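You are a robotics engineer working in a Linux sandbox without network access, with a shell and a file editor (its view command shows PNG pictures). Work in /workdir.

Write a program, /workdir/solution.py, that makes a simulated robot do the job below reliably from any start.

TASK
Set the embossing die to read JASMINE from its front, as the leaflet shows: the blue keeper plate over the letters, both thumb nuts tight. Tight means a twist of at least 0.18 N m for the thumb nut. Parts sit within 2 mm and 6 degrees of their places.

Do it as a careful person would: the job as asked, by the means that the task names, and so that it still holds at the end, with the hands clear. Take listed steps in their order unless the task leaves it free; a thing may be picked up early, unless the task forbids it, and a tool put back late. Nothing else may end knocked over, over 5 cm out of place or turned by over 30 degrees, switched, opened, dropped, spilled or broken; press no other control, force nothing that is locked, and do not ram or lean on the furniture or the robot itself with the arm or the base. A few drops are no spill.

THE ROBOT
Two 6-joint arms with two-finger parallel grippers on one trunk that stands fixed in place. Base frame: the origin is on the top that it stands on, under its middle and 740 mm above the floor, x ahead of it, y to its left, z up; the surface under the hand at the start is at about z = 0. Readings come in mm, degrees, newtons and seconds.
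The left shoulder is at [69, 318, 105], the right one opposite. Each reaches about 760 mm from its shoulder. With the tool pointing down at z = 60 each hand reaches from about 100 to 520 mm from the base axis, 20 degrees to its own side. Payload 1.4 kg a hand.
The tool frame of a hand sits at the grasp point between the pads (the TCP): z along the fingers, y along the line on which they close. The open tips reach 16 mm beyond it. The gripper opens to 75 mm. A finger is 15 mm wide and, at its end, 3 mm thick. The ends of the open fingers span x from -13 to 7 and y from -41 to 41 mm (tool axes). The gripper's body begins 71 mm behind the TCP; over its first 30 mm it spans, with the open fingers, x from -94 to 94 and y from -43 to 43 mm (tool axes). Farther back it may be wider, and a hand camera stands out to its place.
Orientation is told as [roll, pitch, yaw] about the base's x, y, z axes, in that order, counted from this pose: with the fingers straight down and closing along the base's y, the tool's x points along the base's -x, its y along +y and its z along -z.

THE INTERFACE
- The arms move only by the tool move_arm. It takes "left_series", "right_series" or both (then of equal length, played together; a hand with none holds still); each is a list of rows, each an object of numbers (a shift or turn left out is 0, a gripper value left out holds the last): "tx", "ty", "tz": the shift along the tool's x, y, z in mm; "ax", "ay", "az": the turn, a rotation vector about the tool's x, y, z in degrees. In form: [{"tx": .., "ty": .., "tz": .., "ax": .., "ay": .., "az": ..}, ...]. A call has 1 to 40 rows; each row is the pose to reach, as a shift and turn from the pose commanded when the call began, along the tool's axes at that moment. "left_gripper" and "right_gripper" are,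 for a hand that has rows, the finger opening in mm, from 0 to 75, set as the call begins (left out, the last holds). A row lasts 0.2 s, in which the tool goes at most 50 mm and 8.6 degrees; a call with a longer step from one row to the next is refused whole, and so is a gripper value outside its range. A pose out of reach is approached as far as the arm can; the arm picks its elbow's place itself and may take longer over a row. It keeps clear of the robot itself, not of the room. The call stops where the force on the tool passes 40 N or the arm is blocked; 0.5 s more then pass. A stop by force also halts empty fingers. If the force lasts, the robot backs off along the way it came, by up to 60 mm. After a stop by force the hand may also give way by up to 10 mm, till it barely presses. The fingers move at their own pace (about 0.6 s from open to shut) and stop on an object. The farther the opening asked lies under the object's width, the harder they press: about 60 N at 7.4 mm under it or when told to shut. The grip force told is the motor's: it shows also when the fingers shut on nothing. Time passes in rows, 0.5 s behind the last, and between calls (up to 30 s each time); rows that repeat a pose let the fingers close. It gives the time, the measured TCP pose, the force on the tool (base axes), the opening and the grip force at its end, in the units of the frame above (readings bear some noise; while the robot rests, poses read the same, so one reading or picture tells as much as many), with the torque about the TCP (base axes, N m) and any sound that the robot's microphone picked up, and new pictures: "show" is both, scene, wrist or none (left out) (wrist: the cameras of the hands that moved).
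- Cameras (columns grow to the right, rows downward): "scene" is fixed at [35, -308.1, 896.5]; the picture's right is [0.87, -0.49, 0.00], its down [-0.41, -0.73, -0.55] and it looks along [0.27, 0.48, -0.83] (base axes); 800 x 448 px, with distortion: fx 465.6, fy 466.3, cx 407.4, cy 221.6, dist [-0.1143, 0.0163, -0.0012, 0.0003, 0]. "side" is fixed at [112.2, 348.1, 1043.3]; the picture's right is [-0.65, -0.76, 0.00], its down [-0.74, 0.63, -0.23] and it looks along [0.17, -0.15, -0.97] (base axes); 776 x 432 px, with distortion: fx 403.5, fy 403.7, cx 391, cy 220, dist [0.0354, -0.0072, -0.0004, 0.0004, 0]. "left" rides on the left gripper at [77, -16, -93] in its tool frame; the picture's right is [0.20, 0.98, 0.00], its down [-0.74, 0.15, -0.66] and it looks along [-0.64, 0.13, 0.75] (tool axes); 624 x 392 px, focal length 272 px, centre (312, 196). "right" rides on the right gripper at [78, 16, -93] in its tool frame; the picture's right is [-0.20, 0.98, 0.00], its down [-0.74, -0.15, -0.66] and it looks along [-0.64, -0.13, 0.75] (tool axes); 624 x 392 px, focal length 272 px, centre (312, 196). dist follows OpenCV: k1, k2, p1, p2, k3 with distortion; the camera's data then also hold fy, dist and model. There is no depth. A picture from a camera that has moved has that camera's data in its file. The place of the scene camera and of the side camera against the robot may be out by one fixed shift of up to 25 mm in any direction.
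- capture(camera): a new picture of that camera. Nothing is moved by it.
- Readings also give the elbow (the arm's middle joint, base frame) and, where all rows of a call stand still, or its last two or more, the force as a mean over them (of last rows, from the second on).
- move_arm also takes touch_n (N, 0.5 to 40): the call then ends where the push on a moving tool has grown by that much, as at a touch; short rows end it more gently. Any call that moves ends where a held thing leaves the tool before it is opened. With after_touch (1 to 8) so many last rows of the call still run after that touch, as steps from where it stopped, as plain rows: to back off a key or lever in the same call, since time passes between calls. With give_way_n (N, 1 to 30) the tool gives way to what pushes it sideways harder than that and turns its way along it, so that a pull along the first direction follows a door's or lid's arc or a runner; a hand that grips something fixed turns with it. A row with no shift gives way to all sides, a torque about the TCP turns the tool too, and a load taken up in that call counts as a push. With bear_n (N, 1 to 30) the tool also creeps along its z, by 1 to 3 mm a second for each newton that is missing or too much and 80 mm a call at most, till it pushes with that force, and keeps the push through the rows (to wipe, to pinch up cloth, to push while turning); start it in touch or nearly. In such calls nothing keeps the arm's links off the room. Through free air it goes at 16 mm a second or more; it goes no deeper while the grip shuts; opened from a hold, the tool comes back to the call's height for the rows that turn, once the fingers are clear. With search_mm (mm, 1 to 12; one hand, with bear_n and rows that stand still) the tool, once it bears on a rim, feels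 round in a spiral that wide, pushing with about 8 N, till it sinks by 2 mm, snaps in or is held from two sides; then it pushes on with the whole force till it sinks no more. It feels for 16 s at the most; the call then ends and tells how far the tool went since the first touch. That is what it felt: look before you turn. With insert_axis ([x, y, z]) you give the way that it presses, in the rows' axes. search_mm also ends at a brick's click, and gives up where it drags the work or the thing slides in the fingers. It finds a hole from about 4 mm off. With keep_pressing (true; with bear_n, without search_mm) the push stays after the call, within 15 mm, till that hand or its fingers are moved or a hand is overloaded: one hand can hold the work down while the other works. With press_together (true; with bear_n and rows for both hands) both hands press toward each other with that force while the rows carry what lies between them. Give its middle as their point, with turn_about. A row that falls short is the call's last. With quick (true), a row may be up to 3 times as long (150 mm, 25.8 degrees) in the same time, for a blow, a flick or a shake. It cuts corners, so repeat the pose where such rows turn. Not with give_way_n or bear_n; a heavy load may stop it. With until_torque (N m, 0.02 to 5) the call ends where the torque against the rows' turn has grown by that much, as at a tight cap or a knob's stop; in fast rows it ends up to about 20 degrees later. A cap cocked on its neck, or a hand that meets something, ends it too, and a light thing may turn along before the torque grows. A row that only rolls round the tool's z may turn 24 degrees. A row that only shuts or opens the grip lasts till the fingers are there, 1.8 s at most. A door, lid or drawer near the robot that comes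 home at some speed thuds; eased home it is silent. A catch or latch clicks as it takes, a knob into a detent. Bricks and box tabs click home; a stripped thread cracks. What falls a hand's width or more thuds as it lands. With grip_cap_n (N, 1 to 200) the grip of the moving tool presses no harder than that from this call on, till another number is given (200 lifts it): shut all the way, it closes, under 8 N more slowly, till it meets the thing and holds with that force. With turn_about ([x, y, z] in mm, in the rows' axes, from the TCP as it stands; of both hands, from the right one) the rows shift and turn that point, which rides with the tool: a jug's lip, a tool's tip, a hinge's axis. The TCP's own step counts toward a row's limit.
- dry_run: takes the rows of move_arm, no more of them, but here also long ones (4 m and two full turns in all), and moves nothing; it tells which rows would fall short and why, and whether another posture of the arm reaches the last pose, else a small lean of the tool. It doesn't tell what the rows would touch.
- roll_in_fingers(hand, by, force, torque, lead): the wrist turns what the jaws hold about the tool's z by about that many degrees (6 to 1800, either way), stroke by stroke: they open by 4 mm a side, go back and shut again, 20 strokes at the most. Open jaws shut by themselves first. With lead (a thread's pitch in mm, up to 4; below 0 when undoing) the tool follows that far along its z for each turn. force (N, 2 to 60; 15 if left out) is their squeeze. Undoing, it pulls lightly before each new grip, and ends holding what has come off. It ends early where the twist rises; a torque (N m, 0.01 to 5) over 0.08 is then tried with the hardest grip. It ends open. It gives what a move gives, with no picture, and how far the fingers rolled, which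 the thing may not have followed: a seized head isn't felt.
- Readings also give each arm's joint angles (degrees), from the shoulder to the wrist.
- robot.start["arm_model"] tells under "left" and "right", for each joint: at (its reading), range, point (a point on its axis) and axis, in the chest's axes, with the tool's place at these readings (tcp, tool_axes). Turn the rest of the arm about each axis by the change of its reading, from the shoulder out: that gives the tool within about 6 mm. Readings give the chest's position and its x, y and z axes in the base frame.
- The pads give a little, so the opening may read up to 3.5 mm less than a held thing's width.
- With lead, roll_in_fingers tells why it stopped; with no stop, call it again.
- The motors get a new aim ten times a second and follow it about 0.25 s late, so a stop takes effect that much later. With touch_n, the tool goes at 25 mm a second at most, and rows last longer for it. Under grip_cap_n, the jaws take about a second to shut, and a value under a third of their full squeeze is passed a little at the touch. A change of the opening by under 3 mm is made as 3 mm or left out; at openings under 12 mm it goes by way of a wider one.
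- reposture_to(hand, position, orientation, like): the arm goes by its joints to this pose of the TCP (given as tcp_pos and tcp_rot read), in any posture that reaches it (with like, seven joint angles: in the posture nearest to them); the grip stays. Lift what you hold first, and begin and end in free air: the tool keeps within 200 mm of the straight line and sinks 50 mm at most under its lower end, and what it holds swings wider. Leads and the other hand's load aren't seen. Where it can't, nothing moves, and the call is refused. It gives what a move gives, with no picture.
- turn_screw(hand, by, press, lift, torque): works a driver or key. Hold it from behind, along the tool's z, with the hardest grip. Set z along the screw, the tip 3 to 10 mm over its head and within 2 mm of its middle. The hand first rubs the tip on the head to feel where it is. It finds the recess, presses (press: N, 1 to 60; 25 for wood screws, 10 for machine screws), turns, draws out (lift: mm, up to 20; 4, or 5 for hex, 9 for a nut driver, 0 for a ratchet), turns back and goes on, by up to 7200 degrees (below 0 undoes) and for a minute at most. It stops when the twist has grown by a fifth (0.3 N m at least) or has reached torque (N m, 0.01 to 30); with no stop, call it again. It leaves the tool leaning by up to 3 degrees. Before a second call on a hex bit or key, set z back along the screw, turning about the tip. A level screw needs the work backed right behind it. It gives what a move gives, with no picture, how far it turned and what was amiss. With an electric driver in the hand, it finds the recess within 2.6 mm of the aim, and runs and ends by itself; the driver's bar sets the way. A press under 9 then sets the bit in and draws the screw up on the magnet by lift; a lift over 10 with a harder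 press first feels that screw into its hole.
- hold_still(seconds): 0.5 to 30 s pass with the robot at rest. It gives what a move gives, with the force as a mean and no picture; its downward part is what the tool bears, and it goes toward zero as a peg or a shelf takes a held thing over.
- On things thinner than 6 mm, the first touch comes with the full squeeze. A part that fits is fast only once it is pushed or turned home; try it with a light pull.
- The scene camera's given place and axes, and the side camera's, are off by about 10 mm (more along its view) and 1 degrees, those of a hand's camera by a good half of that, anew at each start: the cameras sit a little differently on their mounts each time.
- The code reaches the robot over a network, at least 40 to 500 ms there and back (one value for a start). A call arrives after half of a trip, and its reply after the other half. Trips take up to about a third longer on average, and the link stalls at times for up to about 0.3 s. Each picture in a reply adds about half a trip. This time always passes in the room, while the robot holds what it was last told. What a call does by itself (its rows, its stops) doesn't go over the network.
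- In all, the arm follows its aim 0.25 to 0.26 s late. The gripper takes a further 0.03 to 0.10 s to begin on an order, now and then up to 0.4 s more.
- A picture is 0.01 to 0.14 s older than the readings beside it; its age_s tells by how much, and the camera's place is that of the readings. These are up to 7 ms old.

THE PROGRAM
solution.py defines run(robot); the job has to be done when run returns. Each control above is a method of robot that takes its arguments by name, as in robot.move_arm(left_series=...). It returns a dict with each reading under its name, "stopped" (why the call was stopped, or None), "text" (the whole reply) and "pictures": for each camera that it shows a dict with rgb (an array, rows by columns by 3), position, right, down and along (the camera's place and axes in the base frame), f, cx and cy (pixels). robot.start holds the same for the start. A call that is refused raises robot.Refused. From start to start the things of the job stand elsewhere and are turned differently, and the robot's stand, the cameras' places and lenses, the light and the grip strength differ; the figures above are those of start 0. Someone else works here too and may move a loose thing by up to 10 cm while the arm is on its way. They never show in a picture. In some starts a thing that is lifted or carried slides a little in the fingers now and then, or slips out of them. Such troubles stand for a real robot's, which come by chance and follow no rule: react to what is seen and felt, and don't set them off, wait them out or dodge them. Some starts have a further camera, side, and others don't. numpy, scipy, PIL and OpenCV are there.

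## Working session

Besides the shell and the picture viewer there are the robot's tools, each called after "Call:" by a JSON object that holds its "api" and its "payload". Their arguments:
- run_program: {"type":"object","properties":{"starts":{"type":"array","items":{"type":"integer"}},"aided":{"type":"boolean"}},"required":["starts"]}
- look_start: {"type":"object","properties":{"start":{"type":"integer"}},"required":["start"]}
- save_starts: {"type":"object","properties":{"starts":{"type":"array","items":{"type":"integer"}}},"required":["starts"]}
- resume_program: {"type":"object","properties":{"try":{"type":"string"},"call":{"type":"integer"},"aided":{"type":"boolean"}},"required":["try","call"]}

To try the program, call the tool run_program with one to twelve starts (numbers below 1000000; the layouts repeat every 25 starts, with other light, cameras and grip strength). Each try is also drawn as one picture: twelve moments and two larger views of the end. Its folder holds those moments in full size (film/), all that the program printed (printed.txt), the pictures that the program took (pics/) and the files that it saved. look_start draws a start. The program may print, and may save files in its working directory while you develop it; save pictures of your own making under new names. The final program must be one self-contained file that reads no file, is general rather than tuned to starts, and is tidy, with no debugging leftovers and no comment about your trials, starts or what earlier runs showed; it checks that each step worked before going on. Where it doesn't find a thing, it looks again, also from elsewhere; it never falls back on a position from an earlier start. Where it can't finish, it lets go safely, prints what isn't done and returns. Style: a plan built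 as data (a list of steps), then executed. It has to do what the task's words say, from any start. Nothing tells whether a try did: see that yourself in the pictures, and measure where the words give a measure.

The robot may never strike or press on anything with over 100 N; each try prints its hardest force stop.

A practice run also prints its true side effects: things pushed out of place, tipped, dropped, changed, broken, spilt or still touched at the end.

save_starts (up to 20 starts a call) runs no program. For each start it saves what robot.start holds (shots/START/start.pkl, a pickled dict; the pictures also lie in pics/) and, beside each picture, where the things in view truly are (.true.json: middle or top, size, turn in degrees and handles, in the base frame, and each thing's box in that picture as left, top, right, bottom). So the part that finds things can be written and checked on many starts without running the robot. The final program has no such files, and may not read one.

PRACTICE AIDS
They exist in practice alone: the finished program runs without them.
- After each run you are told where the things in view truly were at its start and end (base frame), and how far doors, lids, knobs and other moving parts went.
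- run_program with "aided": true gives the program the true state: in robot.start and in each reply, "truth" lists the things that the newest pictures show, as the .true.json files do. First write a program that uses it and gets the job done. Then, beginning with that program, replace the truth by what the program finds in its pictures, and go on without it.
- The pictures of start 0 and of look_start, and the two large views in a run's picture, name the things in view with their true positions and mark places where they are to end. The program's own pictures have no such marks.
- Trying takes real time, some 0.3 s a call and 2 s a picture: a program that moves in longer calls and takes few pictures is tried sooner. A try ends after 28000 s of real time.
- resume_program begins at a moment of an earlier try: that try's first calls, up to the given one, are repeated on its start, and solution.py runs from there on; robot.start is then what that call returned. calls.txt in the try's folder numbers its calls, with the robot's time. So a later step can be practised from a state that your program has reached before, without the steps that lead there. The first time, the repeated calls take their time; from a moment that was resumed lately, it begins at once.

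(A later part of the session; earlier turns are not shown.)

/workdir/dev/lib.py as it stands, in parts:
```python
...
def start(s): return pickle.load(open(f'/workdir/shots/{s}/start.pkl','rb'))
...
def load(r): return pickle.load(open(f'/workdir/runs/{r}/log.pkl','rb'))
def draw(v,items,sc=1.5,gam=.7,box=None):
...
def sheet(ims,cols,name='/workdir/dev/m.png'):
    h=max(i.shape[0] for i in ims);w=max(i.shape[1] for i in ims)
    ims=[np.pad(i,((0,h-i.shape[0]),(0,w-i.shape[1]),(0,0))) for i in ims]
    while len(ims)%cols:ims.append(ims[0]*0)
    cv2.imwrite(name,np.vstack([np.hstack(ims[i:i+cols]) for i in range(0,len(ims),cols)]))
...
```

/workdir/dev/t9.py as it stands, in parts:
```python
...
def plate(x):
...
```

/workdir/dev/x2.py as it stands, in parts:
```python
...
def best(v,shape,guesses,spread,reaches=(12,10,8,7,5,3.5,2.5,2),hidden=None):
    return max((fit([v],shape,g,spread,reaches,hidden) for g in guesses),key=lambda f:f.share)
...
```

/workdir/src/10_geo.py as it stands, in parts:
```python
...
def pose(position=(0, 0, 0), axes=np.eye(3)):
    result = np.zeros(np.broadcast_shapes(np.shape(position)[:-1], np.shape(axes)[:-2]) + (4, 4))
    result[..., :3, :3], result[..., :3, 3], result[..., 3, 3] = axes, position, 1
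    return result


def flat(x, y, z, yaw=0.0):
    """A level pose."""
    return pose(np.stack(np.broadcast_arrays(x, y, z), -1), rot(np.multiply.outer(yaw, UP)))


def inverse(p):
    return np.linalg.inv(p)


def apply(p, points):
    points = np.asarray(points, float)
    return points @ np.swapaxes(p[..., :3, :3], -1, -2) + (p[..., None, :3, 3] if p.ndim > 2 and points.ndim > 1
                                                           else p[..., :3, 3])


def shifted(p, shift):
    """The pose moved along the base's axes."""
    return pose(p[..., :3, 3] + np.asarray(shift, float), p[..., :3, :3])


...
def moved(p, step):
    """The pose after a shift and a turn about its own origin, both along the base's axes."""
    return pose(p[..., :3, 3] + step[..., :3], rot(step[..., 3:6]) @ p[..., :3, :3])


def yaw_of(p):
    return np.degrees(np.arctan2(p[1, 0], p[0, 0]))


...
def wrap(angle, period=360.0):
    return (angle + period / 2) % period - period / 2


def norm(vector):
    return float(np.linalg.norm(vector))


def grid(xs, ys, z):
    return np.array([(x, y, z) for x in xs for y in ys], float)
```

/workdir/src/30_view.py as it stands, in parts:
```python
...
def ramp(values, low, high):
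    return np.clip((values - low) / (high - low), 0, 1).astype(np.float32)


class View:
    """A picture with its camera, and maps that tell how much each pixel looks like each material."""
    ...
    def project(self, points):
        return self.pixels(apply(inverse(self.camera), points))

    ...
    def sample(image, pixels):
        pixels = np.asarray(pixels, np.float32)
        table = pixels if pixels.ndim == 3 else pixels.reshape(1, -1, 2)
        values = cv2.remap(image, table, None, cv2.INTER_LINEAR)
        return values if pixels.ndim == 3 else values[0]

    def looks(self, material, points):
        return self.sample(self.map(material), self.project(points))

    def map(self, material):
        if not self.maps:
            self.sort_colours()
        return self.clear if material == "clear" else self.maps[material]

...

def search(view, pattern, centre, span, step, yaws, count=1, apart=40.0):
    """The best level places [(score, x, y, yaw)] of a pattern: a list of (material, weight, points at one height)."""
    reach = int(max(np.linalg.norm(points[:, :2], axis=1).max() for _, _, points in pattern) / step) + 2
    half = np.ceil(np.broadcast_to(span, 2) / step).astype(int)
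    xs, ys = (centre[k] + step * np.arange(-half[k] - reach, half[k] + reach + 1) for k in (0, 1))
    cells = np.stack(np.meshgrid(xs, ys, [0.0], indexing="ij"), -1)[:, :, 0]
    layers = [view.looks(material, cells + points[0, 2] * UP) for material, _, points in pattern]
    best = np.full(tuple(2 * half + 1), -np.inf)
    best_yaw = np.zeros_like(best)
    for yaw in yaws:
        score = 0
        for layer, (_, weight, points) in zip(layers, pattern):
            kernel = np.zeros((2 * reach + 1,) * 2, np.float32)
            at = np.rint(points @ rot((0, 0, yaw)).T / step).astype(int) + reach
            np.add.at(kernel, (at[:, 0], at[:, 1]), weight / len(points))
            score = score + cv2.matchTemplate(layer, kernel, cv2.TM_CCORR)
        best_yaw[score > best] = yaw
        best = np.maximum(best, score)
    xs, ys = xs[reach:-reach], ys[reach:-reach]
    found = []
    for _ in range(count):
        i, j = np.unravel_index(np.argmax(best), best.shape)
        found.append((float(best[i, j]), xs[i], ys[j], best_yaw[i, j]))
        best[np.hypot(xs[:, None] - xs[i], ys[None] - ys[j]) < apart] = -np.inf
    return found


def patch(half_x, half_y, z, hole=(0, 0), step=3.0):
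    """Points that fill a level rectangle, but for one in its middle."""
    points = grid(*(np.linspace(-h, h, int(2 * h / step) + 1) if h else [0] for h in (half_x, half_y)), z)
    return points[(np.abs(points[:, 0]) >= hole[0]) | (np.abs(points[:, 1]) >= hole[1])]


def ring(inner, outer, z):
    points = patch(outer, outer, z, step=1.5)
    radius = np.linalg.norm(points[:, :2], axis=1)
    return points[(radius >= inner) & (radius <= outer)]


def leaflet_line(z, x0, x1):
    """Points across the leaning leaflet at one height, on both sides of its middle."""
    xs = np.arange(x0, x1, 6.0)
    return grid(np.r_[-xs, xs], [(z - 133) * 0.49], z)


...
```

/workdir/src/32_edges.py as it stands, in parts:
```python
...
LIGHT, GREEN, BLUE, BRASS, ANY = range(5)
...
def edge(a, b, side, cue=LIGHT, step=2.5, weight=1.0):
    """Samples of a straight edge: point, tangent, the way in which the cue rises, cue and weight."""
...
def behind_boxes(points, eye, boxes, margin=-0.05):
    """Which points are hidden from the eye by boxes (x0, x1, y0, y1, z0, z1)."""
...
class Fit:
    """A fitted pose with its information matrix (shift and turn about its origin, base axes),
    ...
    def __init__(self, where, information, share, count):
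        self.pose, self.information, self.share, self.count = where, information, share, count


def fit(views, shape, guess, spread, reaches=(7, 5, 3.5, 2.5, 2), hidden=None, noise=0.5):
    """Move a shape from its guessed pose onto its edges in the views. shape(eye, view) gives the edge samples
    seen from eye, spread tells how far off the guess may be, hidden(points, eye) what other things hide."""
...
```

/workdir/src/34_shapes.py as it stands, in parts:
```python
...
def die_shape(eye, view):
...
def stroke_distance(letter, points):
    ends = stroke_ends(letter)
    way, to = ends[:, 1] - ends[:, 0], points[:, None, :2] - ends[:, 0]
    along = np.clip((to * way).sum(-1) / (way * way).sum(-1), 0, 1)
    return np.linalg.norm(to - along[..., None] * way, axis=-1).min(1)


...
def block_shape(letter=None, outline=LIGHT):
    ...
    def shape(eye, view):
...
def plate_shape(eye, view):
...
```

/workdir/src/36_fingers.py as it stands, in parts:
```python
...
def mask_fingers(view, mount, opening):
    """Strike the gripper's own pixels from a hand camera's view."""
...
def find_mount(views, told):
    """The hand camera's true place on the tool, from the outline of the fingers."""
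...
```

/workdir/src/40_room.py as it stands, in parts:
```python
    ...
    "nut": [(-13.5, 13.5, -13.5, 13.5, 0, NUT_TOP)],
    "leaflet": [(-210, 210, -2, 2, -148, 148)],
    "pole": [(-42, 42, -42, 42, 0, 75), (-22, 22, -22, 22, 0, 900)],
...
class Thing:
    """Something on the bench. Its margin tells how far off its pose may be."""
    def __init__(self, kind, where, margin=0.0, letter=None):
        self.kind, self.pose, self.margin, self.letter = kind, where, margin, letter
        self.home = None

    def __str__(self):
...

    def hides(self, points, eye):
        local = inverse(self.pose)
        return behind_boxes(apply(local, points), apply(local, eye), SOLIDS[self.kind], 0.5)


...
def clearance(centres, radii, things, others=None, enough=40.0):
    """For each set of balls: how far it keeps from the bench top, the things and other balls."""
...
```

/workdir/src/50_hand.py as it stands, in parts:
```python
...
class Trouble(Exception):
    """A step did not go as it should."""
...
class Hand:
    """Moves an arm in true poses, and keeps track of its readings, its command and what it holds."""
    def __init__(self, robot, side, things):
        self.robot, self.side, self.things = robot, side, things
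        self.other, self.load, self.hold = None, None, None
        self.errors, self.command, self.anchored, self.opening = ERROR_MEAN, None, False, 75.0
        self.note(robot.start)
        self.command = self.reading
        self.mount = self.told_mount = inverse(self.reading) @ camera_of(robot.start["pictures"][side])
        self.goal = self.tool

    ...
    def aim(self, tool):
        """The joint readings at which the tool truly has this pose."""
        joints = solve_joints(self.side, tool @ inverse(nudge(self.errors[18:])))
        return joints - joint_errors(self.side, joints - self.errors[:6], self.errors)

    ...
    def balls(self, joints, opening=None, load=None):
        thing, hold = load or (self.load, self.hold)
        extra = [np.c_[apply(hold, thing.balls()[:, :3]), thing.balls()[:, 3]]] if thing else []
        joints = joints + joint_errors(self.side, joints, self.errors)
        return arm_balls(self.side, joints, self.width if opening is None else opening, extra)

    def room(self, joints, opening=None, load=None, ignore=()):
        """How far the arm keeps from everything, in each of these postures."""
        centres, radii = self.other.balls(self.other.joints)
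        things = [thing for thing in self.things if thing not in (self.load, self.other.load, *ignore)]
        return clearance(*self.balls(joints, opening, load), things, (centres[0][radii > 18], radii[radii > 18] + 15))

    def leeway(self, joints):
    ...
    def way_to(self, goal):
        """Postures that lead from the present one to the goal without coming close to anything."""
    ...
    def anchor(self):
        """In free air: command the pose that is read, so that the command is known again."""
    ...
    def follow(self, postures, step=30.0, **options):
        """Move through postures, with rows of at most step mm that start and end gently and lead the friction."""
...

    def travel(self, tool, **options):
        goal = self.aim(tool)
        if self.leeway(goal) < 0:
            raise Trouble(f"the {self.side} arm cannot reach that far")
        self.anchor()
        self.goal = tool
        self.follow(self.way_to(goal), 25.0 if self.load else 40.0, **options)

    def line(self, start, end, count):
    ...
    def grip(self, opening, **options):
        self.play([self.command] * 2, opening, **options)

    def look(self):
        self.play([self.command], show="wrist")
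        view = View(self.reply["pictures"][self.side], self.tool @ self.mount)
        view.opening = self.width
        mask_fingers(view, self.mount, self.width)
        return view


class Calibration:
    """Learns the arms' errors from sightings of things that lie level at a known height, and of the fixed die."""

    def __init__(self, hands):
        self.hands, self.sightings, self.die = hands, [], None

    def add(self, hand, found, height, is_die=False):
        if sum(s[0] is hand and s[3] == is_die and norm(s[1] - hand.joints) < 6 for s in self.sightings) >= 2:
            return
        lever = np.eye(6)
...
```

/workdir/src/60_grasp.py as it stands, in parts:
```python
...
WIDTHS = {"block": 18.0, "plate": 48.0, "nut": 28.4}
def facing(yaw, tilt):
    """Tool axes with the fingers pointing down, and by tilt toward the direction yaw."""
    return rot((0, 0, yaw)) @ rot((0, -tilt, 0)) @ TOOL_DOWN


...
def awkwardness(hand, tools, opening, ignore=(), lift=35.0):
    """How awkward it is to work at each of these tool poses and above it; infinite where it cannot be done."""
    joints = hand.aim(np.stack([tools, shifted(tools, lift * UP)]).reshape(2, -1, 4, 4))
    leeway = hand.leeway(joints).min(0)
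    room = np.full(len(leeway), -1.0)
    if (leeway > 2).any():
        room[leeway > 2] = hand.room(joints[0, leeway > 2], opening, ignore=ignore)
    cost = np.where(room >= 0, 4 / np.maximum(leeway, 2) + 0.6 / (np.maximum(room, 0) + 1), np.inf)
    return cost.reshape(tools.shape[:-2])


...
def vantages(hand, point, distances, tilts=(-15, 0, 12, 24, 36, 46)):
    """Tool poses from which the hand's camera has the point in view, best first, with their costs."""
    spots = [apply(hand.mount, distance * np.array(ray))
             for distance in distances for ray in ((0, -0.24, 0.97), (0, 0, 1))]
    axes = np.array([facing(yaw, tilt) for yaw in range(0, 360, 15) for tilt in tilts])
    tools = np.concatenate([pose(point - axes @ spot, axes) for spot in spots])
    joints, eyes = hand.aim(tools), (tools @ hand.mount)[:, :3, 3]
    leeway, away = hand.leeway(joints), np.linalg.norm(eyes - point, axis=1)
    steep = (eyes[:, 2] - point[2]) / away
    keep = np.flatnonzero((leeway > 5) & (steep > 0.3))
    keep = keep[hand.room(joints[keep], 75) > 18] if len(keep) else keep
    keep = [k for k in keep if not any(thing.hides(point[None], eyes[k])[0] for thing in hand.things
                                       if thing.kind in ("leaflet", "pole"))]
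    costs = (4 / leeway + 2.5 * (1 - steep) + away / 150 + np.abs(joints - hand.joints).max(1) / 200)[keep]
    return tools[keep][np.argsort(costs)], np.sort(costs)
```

```bash
cd /workdir
python3 - <<'E'
import re
def sub(f,a,b,c=1):
    s=open(f).read(); assert a in s,(f,a); open(f,'w').write(s.replace(a,b,c))
f='src/30_view.py'
sub(f,'''def search(view, pattern, centre, span, step, yaws, count=1, apart=40.0):
    """The best level places [(score, x, y, yaw)] of a pattern: a list of (material, weight, points at one height)."""''','''def search(view, pattern, centre, span, step, yaws, count=1, apart=40.0):
    """The best places [(score, pose)] of a pattern on the level of a centre and within span of it.
    A pattern is a list of (material, weight, points at one height)."""''')
sub(f,'np.meshgrid(xs, ys, [0.0], indexing="ij")','np.meshgrid(xs, ys, centre[2:], indexing="ij")')
sub(f,'found.append((float(best[i, j]), xs[i], ys[j], best_yaw[i, j]))','found.append((float(best[i, j]), flat(xs[i], ys[j], centre[2], best_yaw[i, j])))')
s=open(f).read();a=s.index('def leaflet_line')
open(f,'w').write(s[:a].rstrip()+'\n\n\n')
open('src/35_patterns.py','w').write('''# ---------------------------------------------------------------- how the things look from afar

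def leaflet_line(z, x0, x1):
    """Points across the leaning leaflet at one height, on both sides of its middle."""
    xs = np.arange(x0, x1, 6.0)
    return grid(np.r_[-xs, xs], [(z - 133) * 0.49], z)


def letter_pattern(letter):
    points = patch(7, 8, LETTER_TOP, step=0.7)
    distance = stroke_distance(letter, points)
    return [("ink", 1, points[distance < 1]), ("ink", -1, points[distance > 2])]


PATTERNS = {
    "die": [("grey", 0.6, patch(122, 29, -2)), ("grey", 0.1, patch(138, 10, -19, hole=(128, 99))),
            ("table", 0.35, patch(120, 56, -14, hole=(999, 40))), ("table", 0.15, patch(168, 40, -14, hole=(150, 99))),
            ("table", -0.5, patch(122, 29, -2)), ("grey", -0.2, patch(120, 50, -14, hole=(999, 38)))],
    "tray": [("grey", 0.45, patch(136, 64, 10)), ("table", -0.5, patch(136, 64, 10)),
             ("table", 0.55, patch(160, 87, 7, hole=(146, 73))), ("dark", 0.2, patch(105, 40, 20))],
    "plate": [("blue", 0.8, patch(122, 22, 8, hole=(74, 12))), ("blue", -0.3, patch(66, 4, 6)),
              ("blue", -0.6, patch(142, 44, 6, hole=(130, 31))), ("table", 0.2, patch(142, 48, -4, hole=(132, 36)))],
    "nut": [("brass", 0.7, ring(4, 12, 14)), ("brass", -0.7, ring(24, 32, 10)), ("table", 0.3, ring(24, 36, 10))],
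    "block": [("dark", 0.8, patch(7, 8, 24, step=1.5)), ("ink", 1, patch(5, 6, LETTER_TOP, step=1.5)),
              ("dark", -0.6, ring(24, 30, 14)), ("ink", -1, ring(11, 16, LETTER_TOP))],
    "leaflet": [("paper", 0.2, leaflet_line(z, 0, 205)) for z in (8, 70, 135, 200, 259)]
               + [("paper", -0.1, leaflet_line(z, 218, 250)) for z in (40, 135, 230)]
               + [("paper", -0.25, leaflet_line(282, 0, 205)), ("table", 0.25, leaflet_line(-14, 0, 205))],
    **{letter: letter_pattern(letter) for letter in STROKES},
}
LEVELS = {"die": (DIE_TOP,), "tray": (0,), "plate": (14, 0), "nut": (0,), "block": (4, 0), "leaflet": (0,)}


''')
f='src/40_room.py'
sub(f,'''    "leaflet": [(-210, 210, -2, 2, -148, 148)],''','''    "leaflet": [(-210, 210, 0.49 * z - 64, 127 - 0.2 * z, z, z + 19) for z in range(0, 266, 19)],''')
sub(f,'''        self.home = None
''','''        self.seat = None  # its place on the die, once it is there
''')
sub(f,'''    def hides(self, points, eye):''','''    def shape(self, held=False):
        if self.kind == "block":
            return block_shape(self.letter, ANY if held else LIGHT)
        return {"die": die_shape, "plate": plate_shape, "nut": nut_shape}[self.kind]

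    def hides(self, points, eye):''')
f='src/50_hand.py'
sub(f,'''    def room(self, joints, opening=None, load=None, ignore=()):
        """How far the arm keeps from everything, in each of these postures."""
        centres, radii = self.other.balls(self.other.joints)
        things = [thing for thing in self.things if thing not in (self.load, self.other.load, *ignore)]
        return clearance(*self.balls(joints, opening, load), things, (centres[0][radii > 18], radii[radii > 18] + 15))
''','''    def room(self, joints, opening=None, load=None, ignore=(), alone=False):
        """How far the arm keeps from everything, in each of these postures; alone leaves the other arm out."""
        centres, radii = self.other.balls(self.other.joints)
        others = None if alone else (centres[0][radii > 18], radii[radii > 18] + 25)
        things = [thing for thing in self.things if thing not in (self.load, self.other.load, *ignore)]
        return clearance(*self.balls(joints, opening, load), things, others)
''')
sub(f,'''        self.other, self.load, self.hold = None, None, None
''','''        self.other, self.load, self.hold = None, None, None
        self.parked, self.doubt = False, 4.0  # doubt: by how many degrees the tool may be misread
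''')
sub(f,'''        self.anchor()
        self.goal = tool
        self.follow(self.way_to(goal), 25.0 if self.load else 40.0, **options)
''','''        if parking or self.other.park():
            self.anchor()
        self.goal, self.parked = tool, False
        self.follow(self.way_to(goal), 25.0 if self.load else 40.0, **options)

    def park(self):
        """Draw the arm back to its own side."""
        if not self.parked:
            swings = SIDES[self.side] * np.array([60, 80, 100, 120])
            tools = np.array([pose(self.base + rot((0, 0, swing)) @ (200, 0, height), facing(swing, 0))
                              for swing in swings for height in (70, 110)])
            rooms = self.room(self.aim(tools), 75, alone=True)
            self.travel(tools[np.argmax(np.nan_to_num(rooms, nan=-99))], parking=True)
            self.parked = True
''')
sub(f,'''        if parking or self.other.park():
            self.anchor()
''','''        if not parking:
            self.other.park()
        self.anchor()
''')
sub(f,"def travel(self, tool, **options):","def travel(self, tool, parking=False, **options):\n        \"\"\"Move the tool to a pose by a free way, with the other arm parked.\"\"\"")
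f='src/60_grasp.py'
sub(f,"hand.room(joints[0, leeway > 2], opening, ignore=ignore)","hand.room(joints[0, leeway > 2], opening, ignore=ignore, alone=True)")
sub(f,"hand.room(joints[keep], 75) > 18","hand.room(joints[keep], 75, alone=True) > 18")
E
cat > src/70_bench.py <<'E'
# ---------------------------------------------------------------- finding out what lies where

WORD = "JASMINE"
REACHED = (np.array([330.0, 100.0]), (560, 620))  # the middle and the half size of the part of the bench that is searched
ALL_YAWS = {"die": np.arange(0, 180, 4), "tray": np.arange(0, 180, 4), "plate": np.arange(0, 180, 4), "nut": [0],
            "block": [0, 45, 90, 135]}


def levelled(where, levels):
    return flat(*where[:2, 3], min(levels, key=lambda z: abs(z - where[2, 3])), yaw_of(where))


def best_fit(view, shape, guesses, spread, reaches, hidden=None):
    return max((fit([view], shape, guess, spread, reaches, hidden) for guess in guesses), key=Fit.merit)


def closed_die_shape(eye, view):
    samples = die_shape(eye, view)
    return np.vstack([samples[~behind_boxes(samples[:, :3], eye, PLATE_BOXES, 0.3)], plate_shape(eye, view)])


class Bench:
    """The things on the bench and the arms that look for them."""

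    def __init__(self, robot):
        self.robot, self.things = robot, [Thing("pole", pose())]
        self.hands = left, right = [Hand(robot, side, self.things) for side in SIDES]
        left.other, right.other = right, left
        self.calibration = Calibration(self.hands)
        self.views = {name: View(picture) for name, picture in robot.start["pictures"].items() if name not in SIDES}
        self.glimpses, self.faces = [], {}

    def all(self, kind):
        return [thing for thing in self.things if thing.kind == kind]

    @property
    def die(self):
        return self.all("die")[0]

    # -------- the fixed cameras

    def refresh_views(self):
        for hand in self.hands:
            hand.park()
        for name, view in self.views.items():
            self.views[name] = View(self.robot.capture(camera=name)["pictures"][name], view.camera)

    def candidates(self, kind, count=1):
        """The likeliest places [(score, pose, camera)] of a kind of thing."""
        centre, span = np.r_[REACHED[0], LEVELS[kind][0]], REACHED[1]
        step = 2.5 if kind in ("nut", "block") else 5
        found = [(score, where, name) for name, view in self.views.items()
                 for score, where in search(view, PATTERNS[kind], centre, span, step, ALL_YAWS[kind], count)]
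        return sorted(found, key=lambda candidate: -candidate[0])

    def find_leaflet(self, margin):
        """The leaflet stands facing the die."""
        found = [candidate for view in self.views.values() for yaw in range(0, 360, 30) for candidate in search(
            view, PATTERNS["leaflet"], np.r_[REACHED[0], 0], REACHED[1], 8, yaw + np.arange(0, 30, 5))]
        sights = [apply(inverse(where), self.die.pose[:3, 3]) for _, where in found]
        found = [candidate for candidate, (x, y, _) in zip(found, sights) if -y > 0.6 * abs(x) + 100]
        self.things[:] = [thing for thing in self.things if thing.kind != "leaflet"]
        if found:
            self.things.append(Thing("leaflet", max(found, key=lambda candidate: candidate[0])[1], margin))

    def survey(self):
        """A first, rough place for everything."""
        del self.things[1:]
        for kind in ("die", "tray", "plate"):
            found = self.candidates(kind)
            self.things.append(Thing(kind, found[0][1], 50))
            self.glimpses += [(self.things[-1], where, name) for _, where, name in found]
        self.find_leaflet(60)

    def correct_cameras(self):
        """Set the fixed cameras right by the things that a hand's camera has found since."""
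        ends = np.array([(-110, 0, 0), (110, 0, 0)])
        for name, view in self.views.items():
            pairs = [(apply(seen, ends * np.sign(seen[:3, 0] @ thing.pose[:3, 0])), apply(thing.pose, ends))
                     for thing, seen, camera in self.glimpses if camera == name and not thing.margin]
            pairs = [pair for pair in pairs if np.linalg.norm(pair[0] - pair[1], axis=1).max() < 90]
            if pairs:
                seen, true = np.concatenate(pairs, 1)
                pixels, told = view.project(seen), view.camera

                def misses(step):
                    return np.r_[(view.pixels(apply(inverse(moved(told, step)), true)) - pixels).ravel() / 2,
                                 step / (20, 20, 20, 1, 1, 1)]
                view.camera = moved(told, least_squares(misses, np.zeros(6), loss="soft_l1").x)
        self.glimpses = []

    # -------- the hands' cameras

    def hider(self, *seen):
        """A test for points that lie behind loose things other than those to be seen."""
        things = [thing for thing in self.things if thing.kind in WIDTHS and thing not in seen and not thing.margin]
        return lambda points, eye: np.any([np.zeros(len(points), bool)]
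                                          + [thing.hides(points, eye) for thing in things], 0)

    def learn(self, hand, thing, found):
        """Take a sighting in; gives the thing's pose as this hand has to reckon with it here."""
        seen = inverse(hand.tool) @ found.pose
        level = levelled(found.pose, LEVELS[thing.kind])[2, 3]
        self.calibration.add(hand, found, level, thing.kind == "die")
        thing.pose, thing.margin = levelled(hand.tool @ seen, [level]), 0
        if thing.kind == "die":
            thing.pose = flat(*self.calibration.die[:2], DIE_TOP, self.calibration.die[2])
            for part in self.things:
                part.pose = part.pose if part.seat is None else thing.pose @ part.seat
        return hand.tool @ seen

    def see_die(self, hand, view):
        """The die's pose near where it is expected, or None."""
        plates = [plate for plate in self.all("plate") if plate.seat is not None]
        found = fit([view], closed_die_shape if plates else die_shape, self.die.pose, (3, 3, 3, 1, 1, 1),
                    (10, 7, 5, 3.5, 2.5, 2), self.hider(*plates))
        return self.learn(hand, self.die, found) if found.share > 0.5 and found.count > 60 else None

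    def spot(self, hand, view, thing, near, span, turn=None):
        """The thing's pose if it shows within span of a place and within turn of its yaw, else None."""
        kind, doubt = thing.kind, hand.doubt
        pattern = PATTERNS[thing.letter or kind]
        yaws = ALL_YAWS[kind] if kind != "block" else np.arange(0, 360, 8)
        if turn is not None and kind != "nut":
            yaws = yaw_of(thing.pose) + np.arange(-turn, turn + 1, 3)
        step = {"block": 0.7, "nut": 1.5}.get(kind, 2.5)
        others = [other.pose[:2, 3] for other in self.all(kind) if other is not thing and not other.margin]
        places = [(score, where) for level in LEVELS[kind] for score, where in search(
            view, pattern, np.r_[near[:2], level], span, step, yaws, 1 if span < 30 else 3, 25)
            if score > 0.25 and all(norm(other - where[:2, 3]) > 14 for other in others)]
        if not places:
            return None
        if kind == "tray":
            score, where = places[0]
            if score > 0.6:
                thing.pose, thing.margin = where, 0
            return where if score > 0.6 else None
        guesses = [where @ flat(0, 0, 0, 180 * (kind != "block" and where[:3, 0] @ thing.pose[:3, 0] < 0))
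                   for _, where in places]
        if doubt > 2:
            guesses = [shifted(guess, z * UP) for guess in guesses for z in (-12, 0, 12)]
        spread = (15, 15, 3 * doubt, doubt, doubt, 0.1 if kind == "nut" else 4)
        reaches = (6, 5, 3.5, 2.5, 2) if kind == "block" else (14, 10, 8, 7, 5, 3.5, 2.5, 2)
        found = best_fit(view, thing.shape(), guesses, spread, reaches, self.hider(thing))
        if kind in ("die", "plate"):
            guesses = [found.pose @ pose((x, 0, 0)) for x in (-20, -10, 0, 10, 20)]
            found = best_fit(view, thing.shape(), guesses, spread, reaches[2:], self.hider(thing))
        if found.share < 0.55 or found.count < (25 if kind in ("block", "nut") else 150):
            return None
        return self.learn(hand, thing, found)

    def look_at(self, point, distances=(200, 250, 320, 400), hands=None):
        """Bring the best placed hand's camera before a point; gives the hand and its view."""
        options = [(costs[0] + 0.3 * hand.parked + hand.doubt / 3, hand, tools[0])
                   for hand in hands or self.hands if not hand.load
                   for tools, costs in [vantages(hand, point, distances)] if len(tools)]
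        if not options:
            return None, None
        _, hand, tool = min(options, key=lambda option: option[0])
        hand.travel(tool, opening=75)
        if hand.mount is hand.told_mount:
            hand.learn_mount()
        return hand, hand.look()

    def leads(self, thing):
        """Places to look for a thing: where it was, where the fixed cameras suggest, then all over the bench."""
        last = thing.pose[:3, 3].copy()
        yield last
        self.refresh_views()
        known = [other.pose[:2, 3] for other in self.all(thing.kind) if other is not thing and not other.margin]
        yield from [where[:3, 3] for _, where, _ in self.candidates(thing.kind, 3 + len(known))
                    if all(norm(place - where[:2, 3]) > 25 for place in known)][:4]
        yield from sorted(grid(range(-100, 800, 210), range(-420, 700, 210), 0), key=lambda place: norm(place - last))

    def seek(self, thing):
        distances = {"block": (150, 190, 240), "nut": (150, 200, 260, 320, 400)}.get(thing.kind, (250, 300, 350, 420))
        for lead in self.leads(thing):
            hand, view = self.look_at(np.r_[lead[:2], 25], distances)
            if hand and self.spot(hand, view, thing, lead, 130) is not None:
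                return hand
        raise Trouble(f"the {thing} is nowhere to be seen")

    def calibrate(self, hand):
        """Look at the die from postures far apart, which tells the arm's errors."""
        been = []
        for k in range(9):
            spots = [(0, (250, 300, 350))] if len(been) < 2 else [(x, (160, 210)) for x in (-50, 50)]
            tools = np.concatenate([vantages(hand, apply(self.die.pose, (x, 0, 0)), away)[0] for x, away in spots])
            if len(been) == 6 or not len(tools):
                break
            apart = np.linalg.norm((hand.aim(tools)[:, None] - np.reshape(been, (-1, 6))) * (1, 1, 1, 1, 1, 0.5), axis=2)
            order = np.argsort(-apart.min(1, initial=1e3), kind="stable")
            hand.travel(tools[order[5 * (k - len(been)) % len(order)]], opening=75)
            if hand.mount is hand.told_mount:
                hand.learn_mount()
            view = hand.look()
            where = self.spot(hand, view, self.die, self.die.pose[:3, 3], 28 if len(been) > 2 else 70, 9)
            if where is not None:
                been.append(hand.joints)
                self.note_faces(view, inverse(hand.tool @ hand.mount) @ where)
                hand.doubt = (3, 3, 2, 1.5, 1, 1)[len(been) - 1]

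    def note_faces(self, view, die):
        """Note how red the middle of each long face of the die looks; die is its pose in the camera's axes."""
        eye = inverse(die)[:3, 3]
        for side in (-1, 1):
            if side * eye[1] - DIE_HALF[1] > 0.2 * norm(eye):
                label = np.array([(x, side * DIE_HALF[1], z) for x in range(-20, 21, 2) for z in range(-17, -6, 2)])
                pixels = view.pixels(apply(die, label))
                if view.sample(view.clear, pixels).mean() > 0.6:
                    self.faces[side] = max(self.faces.get(side, 0), view.sample(view.map("red"), pixels).mean())
E
python3 - <<'E'
def sub(f,a,b,c=1):
    s=open(f).read(); assert a in s,(f,a); open(f,'w').write(s.replace(a,b,c))
sub('/workdir/src/32_edges.py','''        self.pose, self.information, self.share, self.count = where, information, share, count
''','''        self.pose, self.information, self.share, self.count = where, information, share, count

    def merit(self):
        return self.share * self.count
''')
sub('/workdir/src/50_hand.py','''        mask_fingers(view, self.mount, self.width)
        return view
''','''        mask_fingers(view, self.mount, self.width)
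        return view

    def learn_mount(self):
        """Find the camera's place on the tool, from the fingers nearly shut and open."""
        views = []
        for opening in (16, 75):
            self.grip(opening)
            views.insert(0, self.look())
            views[0].clear[:] = 1
        mount, share = find_mount(views, self.told_mount)
        self.mount = mount if share > 0.4 else self.told_mount.copy()
''')
E
cat > dev/t16.py <<'E'
from lib import *
L=pickle.load(open('/workdir/dev/layouts.pkl','rb'))
class R:pass
for s in range(25):
    r=R();r.start=start(s);t0=time.time();b=Bench(r);b.survey();T={t['name']:t for t in L[s]['things']}
    tp=lambda n,z:flat(*T[n]['centre'][:2],z,T[n]['yaw'])
    tr=dict(die=flat(*L[s]['die'][:2],24,L[s]['die'][2]),tray=tp('letter tray',0),plate=tp('keeper plate',14),leaflet=tp('leaflet',0)@pose((0,-31,0)))
    def e(k):
        if not b.all(k):return k+' none'
        p=b.all(k)[0].pose;return '%s %d/%d'%(k,norm((p-tr[k])[:2,3]),wrap(yaw_of(p)-yaw_of(tr[k]),360 if k=='leaflet' else 180))
    o=[e(k) for k in tr];t1=time.time()-t0
    for k in('die','tray','plate'):b.all(k)[0].pose=tr[k];b.all(k)[0].margin=0
    b.correct_cameras();b.find_leaflet(10)
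    nuts=[t['centre'] for t in L[s]['things'] if 'nut' in t['name']]
    print(s,len(b.views),*o,'->',e('leaflet'),['%.2f:%d'%(sc,min(norm(w[:2,3]-n[:2]) for n in nuts)) for sc,w,_ in b.candidates('nut',3)][:5],'%.1fs'%t1)
E
cd dev; python3 t16.py
```

```text
Traceback (most recent call last):
  File "/workdir/dev/t16.py", line 7, in <module>
    tr=dict(die=flat(*L[s]['die'][:2],24,L[s]['die'][2]),tray=tp('letter tray',0),plate=tp('keeper plate',14),leaflet=tp('leaflet',0)@pose((0,-31,0)))
                                                                                                                      ~~^^^^^^^^^^^^^
  File "/workdir/dev/t16.py", line 6, in <lambda>
    tp=lambda n,z:flat(*T[n]['centre'][:2],z,T[n]['yaw'])
                        ~^^^
KeyError: 'leaflet'
```

```bash
cd /workdir/dev; sed -i "s/tp=lambda n,z:flat(\*T\[n\]\['centre'\]\[:2\],z,T\[n\]\['yaw'\])/tp=lambda n,z:flat(*T[n]['centre'][:2],z,T[n]['yaw']) if n in T else flat(0,0,0)/" t16.py; python3 t16.py
```

```text
0 2 die 20/1 tray 12/0 plate 25/0 leaflet 664/-89 -> leaflet 677/-89 ['0.98:4', '0.94:4', '0.93:2', '0.52:664', '0.49:539'] 2.8s
1 2 die 15/0 tray 18/0 plate 15/0 leaflet 24/2 -> leaflet 31/2 ['0.99:6', '0.99:3', '0.94:0', '0.60:743', '0.59:0'] 2.9s
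2 2 die 11/0 tray 7/0 plate 17/0 leaflet 25/2 -> leaflet 14/2 ['0.99:2', '0.99:3', '0.96:4', '0.81:2', '0.66:778'] 2.8s
3 2 die 14/0 tray 22/0 plate 12/0 leaflet 41/1 -> leaflet 20/1 ['0.98:2', '0.98:2', '0.97:3', '0.70:532', '0.69:556'] 2.8s
4 2 die 9/0 tray 721/19 plate 10/1 leaflet 9/0 -> leaflet 13/0 ['0.96:1', '0.96:3', '0.85:4', '0.61:672', '0.50:674'] 2.9s
5 2 die 19/0 tray 5/0 plate 8/1 leaflet 15/-1 -> leaflet 15/-1 ['0.99:3', '0.98:0', '0.95:3', '0.92:1', '0.63:994'] 2.8s
6 2 die 6/0 tray 706/27 plate 11/0 leaflet 30/3 -> leaflet 12/3 ['0.99:0', '0.98:3', '0.93:0', '0.64:626', '0.61:3'] 2.9s
7 2 die 5/0 tray 8/0 plate 26/1 leaflet 47/0 -> leaflet 15/0 ['0.99:6', '0.99:5', '0.97:4', '0.92:4', '0.69:841'] 2.8s
8 2 die 14/0 tray 15/-1 plate 13/-2 leaflet 94/0 -> leaflet 84/0 ['0.99:4', '0.93:2', '0.92:3', '0.60:634', '0.59:629'] 2.8s
9 2 die 10/1 tray 7/1 plate 13/0 leaflet 73/2 -> leaflet 22/-2 ['0.99:1', '0.98:1', '0.92:3', '0.88:1', '0.43:261'] 2.7s
10 2 die 17/0 tray 22/1 plate 16/0 leaflet 28/1 -> leaflet 11/1 ['0.98:2', '0.98:3', '0.63:817', '0.60:801', '0.56:874'] 2.7s
11 2 die 13/0 tray 12/1 plate 17/1 leaflet 54/0 -> leaflet 18/0 ['1.00:3', '1.00:2', '0.97:2', '0.97:2', '0.59:553'] 2.7s
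12 2 die 4/0 tray 7/0 plate 4/0 leaflet 53/2 -> leaflet 24/2 ['0.99:3', '0.98:3', '0.98:1', '0.96:1', '0.57:542'] 2.8s
13 2 die 11/-2 tray 38/0 plate 29/0 leaflet 683/-99 -> leaflet 690/-99 ['0.99:4', '0.99:3', '0.88:2', '0.86:2', '0.74:499'] 2.8s
14 2 die 26/1 tray 21/0 plate 34/1 leaflet 675/-89 -> leaflet 703/-89 ['0.99:2', '0.93:5', '0.90:6', '0.85:2', '0.50:646'] 2.8s
15 2 die 15/-1 tray 24/0 plate 18/1 leaflet 23/2 -> leaflet 17/2 ['0.98:2', '0.98:4', '0.54:990', '0.47:1', '0.44:2'] 2.8s
16 2 die 34/0 tray 20/-2 plate 24/1 leaflet 59/2 -> leaflet 19/2 ['0.97:4', '0.90:2', '0.82:2', '0.64:811', '0.62:607'] 2.8s
17 2 die 20/0 tray 8/0 plate 7/1 leaflet 32/0 -> leaflet 53/0 ['1.00:5', '0.75:9', '0.60:806', '0.59:556', '0.58:748'] 2.7s
18 2 die 31/-2 tray 32/-1 plate 21/-1 leaflet 748/-84 -> leaflet 733/-84 ['0.99:5', '0.99:2', '0.67:0', '0.39:655', '0.35:4'] 3.3s
19 2 die 8/0 tray 724/23 plate 8/-2 leaflet 15/0 -> leaflet 23/0 ['0.94:2', '0.93:3', '0.91:7', '0.91:1', '0.62:746'] 2.9s
20 2 die 20/0 tray 15/1 plate 21/1 leaflet 32/0 -> leaflet 14/0 ['0.97:2', '0.97:1', '0.97:0', '0.59:550', '0.49:1'] 2.6s
21 2 die 2/1 tray 4/1 plate 3/-1 leaflet 758/-89 -> leaflet 744/-89 ['0.99:5', '0.99:2', '0.98:3', '0.97:3', '0.31:563'] 2.5s
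22 2 die 20/0 tray 19/1 plate 23/0 leaflet 35/0 -> leaflet 14/0 ['0.98:2', '0.97:3', '0.94:4', '0.84:1', '0.59:662'] 2.5s
23 2 die 13/0 tray 669/19 plate 10/-1 leaflet 22/1 -> leaflet 24/1 ['0.98:4', '0.97:5', '0.72:1', '0.60:823', '0.60:697'] 2.5s
24 2 die 6/1 tray 4/-2 plate 5/-1 leaflet 697/-89 -> leaflet 704/-89 ['0.99:2', '0.98:3', '0.73:644', '0.38:524', '0.30:7'] 2.5s
```

```bash
cd /workdir/dev; cat > t17.py <<'E'
from lib import *
L=pickle.load(open('/workdir/dev/layouts.pkl','rb'))
class R:pass
ims=[]
for s in (8,17,4):
    r=R();r.start=start(s);b=Bench(r);b.survey();T={t['name']:t for t in L[s]['things']}
    print(s,[(round(sc,2),w[:2,3],n) for sc,w,n in b.candidates('tray',2)])
    tp=lambda n,z:flat(*T[n]['centre'][:2],z,T[n]['yaw'])
    tr=dict(die=flat(*L[s]['die'][:2],24,L[s]['die'][2]),tray=tp('letter tray',0),plate=tp('keeper plate',14),leaflet=tp('leaflet',0)@pose((0,-31,0)))
    for k in('die','tray','plate'):b.all(k)[0].pose=tr[k];b.all(k)[0].margin=0
    b.correct_cameras();b.find_leaflet(10);P=b.all('leaflet')[0].pose;print((inverse(tr['leaflet'])@P)[:2,3])
    sh=lambda e,v:np.vstack([edge(a,c,(0,0,1),step=8) for a,c in(((-210,-65,0),(210,-65,0)),((-210,65,266),(210,65,266)),((-210,-65,0),(-210,65,266)),((210,-65,0),(210,65,266)))])
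    for v in b.views.values():ims.append(draw(v,[(sh,P),(sh,tr['leaflet'])],.8,.8))
sheet(ims,2)
E
rm -f m.png; python3 t17.py
```

```text
8 [(0.95, array([230.,  80.]), 'side'), (0.94, array([235.,  90.]), 'scene'), (0.8, array([ 525., -270.]), 'scene'), (0.76, array([270.,  90.]), 'side')]
[84.04 11.25]
17 [(0.95, array([230.,  40.]), 'side'), (0.88, array([215.,  15.]), 'scene'), (0.74, array([270.,  55.]), 'side'), (0.71, array([255.,  30.]), 'scene')]
[50.02 17.59]
4 [(0.94, array([600., 400.]), 'side'), (0.86, array([625., 440.]), 'scene'), (0.73, array([640., 410.]), 'side'), (0.71, array([585., 425.]), 'scene')]Traceback (most recent call last):
  File "/workdir/dev/t17.py", line 9, in <module>
    tr=dict(die=flat(*L[s]['die'][:2],24,L[s]['die'][2]),tray=tp('letter tray',0),plate=tp('keeper plate',14),leaflet=tp('leaflet',0)@pose((0,-31,0)))
                                                              ~~^^^^^^^^^^^^^^^^^
  File "/workdir/dev/t17.py", line 8, in <lambda>
    tp=lambda n,z:flat(*T[n]['centre'][:2],z,T[n]['yaw'])
                        ~^^^
KeyError: 'letter tray'
```

View /workdir/dev/m.png

```text
The path /workdir/dev/m.png does not exist. Please provide a valid path.
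```

```bash
cd /workdir/dev; sed -i 's/for s in (8,17,4)/for s in (8,17)/' t17.py; python3 t17.py >/dev/null
```

```text
(no output)
```

View /workdir/dev/m.png

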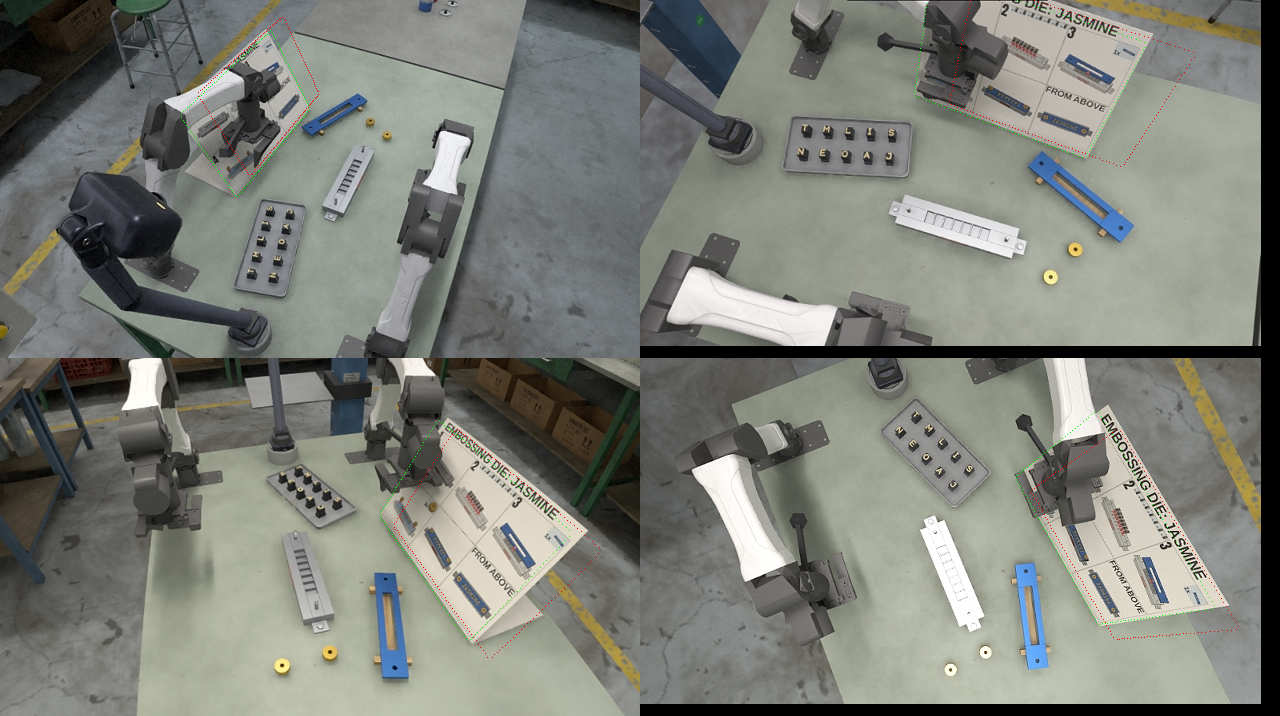

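```bash
cd /workdir/dev; python3 - <<'E'
from ed import sub
sub(30,'''        self.maps["paper"] += 0.7 * (1 - self.clear)  # the leaflet may well go on behind an arm
''','')
sub(30,'''ramp(light, -0.6, -0.25),
''','''ramp(light, -0.6, -0.25) - 0.35,
''')
sub(30,'def search(view, pattern,','def search(views, pattern,')
sub(30,'layers = [view.looks(material, cells + points[0, 2] * UP) for material, _, points in pattern]','layers = [sum(view.looks(material, cells + points[0, 2] * UP) for view in views) for material, _, points in pattern]')
sub(70,'search(view, PATTERNS[kind], centre','search([view], PATTERNS[kind], centre')
sub(70,'''            view, pattern, np.r_[near''','''            [view], pattern, np.r_[near''')
sub(70,'''    def find_leaflet(self, margin):
        """The leaflet stands facing the die."""
        found = [candidate for view in self.views.values() for yaw in range(0, 360, 30) for candidate in search(
            view, PATTERNS["leaflet"], np.r_[REACHED[0], 0], REACHED[1], 8, yaw + np.arange(0, 30, 5))]
''','''    def find_leaflet(self, margin):
        """The leaflet stands facing the die."""
        views = [*self.views.values(), *self.close_views]
        found = [search(views, PATTERNS["leaflet"], np.r_[REACHED[0], 0], REACHED[1], 8, yaw + np.arange(0, 30, 3))[0]
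                 for yaw in range(0, 360, 30)]
''')
sub(70,"self.glimpses, self.faces = [], {}","self.glimpses, self.close_views, self.faces = [], [], {}")
sub(70,'''                hand.doubt = (3''','''                self.close_views += [view] * (len(been) > 3)
                hand.doubt = (3''')
E
python3 t16.py | sed 's/die.*plate [0-9/-]* //' | paste - - 
```

```text
0 leaflet ?[634.  92.] -> leaflet ?[666. 100.]	1 leaflet 33/0 -> leaflet 19/0
2 leaflet 14/0 -> leaflet 13/0	3 leaflet 27/1 -> leaflet 15/1
4 leaflet 9/-1 -> leaflet 13/1	5 leaflet 15/-1 -> leaflet 15/-1
6 leaflet 23/0 -> leaflet 12/0	7 leaflet 43/2 -> leaflet 15/0
8 leaflet 34/2 -> leaflet 28/2	9 leaflet 41/-10 -> leaflet 15/1
10 leaflet 20/0 -> leaflet 11/0	11 leaflet 32/-1 -> leaflet 13/1
12 leaflet 35/0 -> leaflet 17/0	13 leaflet ?[618. 268.] -> leaflet ?[626. 260.]
14 leaflet ?[626. 172.] -> leaflet ?[658. 204.]	15 leaflet 17/1 -> leaflet 14/1
16 leaflet 59/2 -> leaflet 14/0	17 leaflet 42/-1 -> leaflet 27/0
18 leaflet ?[634. 332.] -> leaflet ?[642. 316.]	19 leaflet 18/-1 -> leaflet 18/1
20 leaflet 32/1 -> leaflet 14/1	21 leaflet ?[642. 332.] -> leaflet ?[650. 332.]
22 leaflet 38/-2 -> leaflet 14/0	23 leaflet 31/1 -> leaflet 24/1
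24 leaflet ?[634. 252.] -> leaflet ?[634. 252.]	
```

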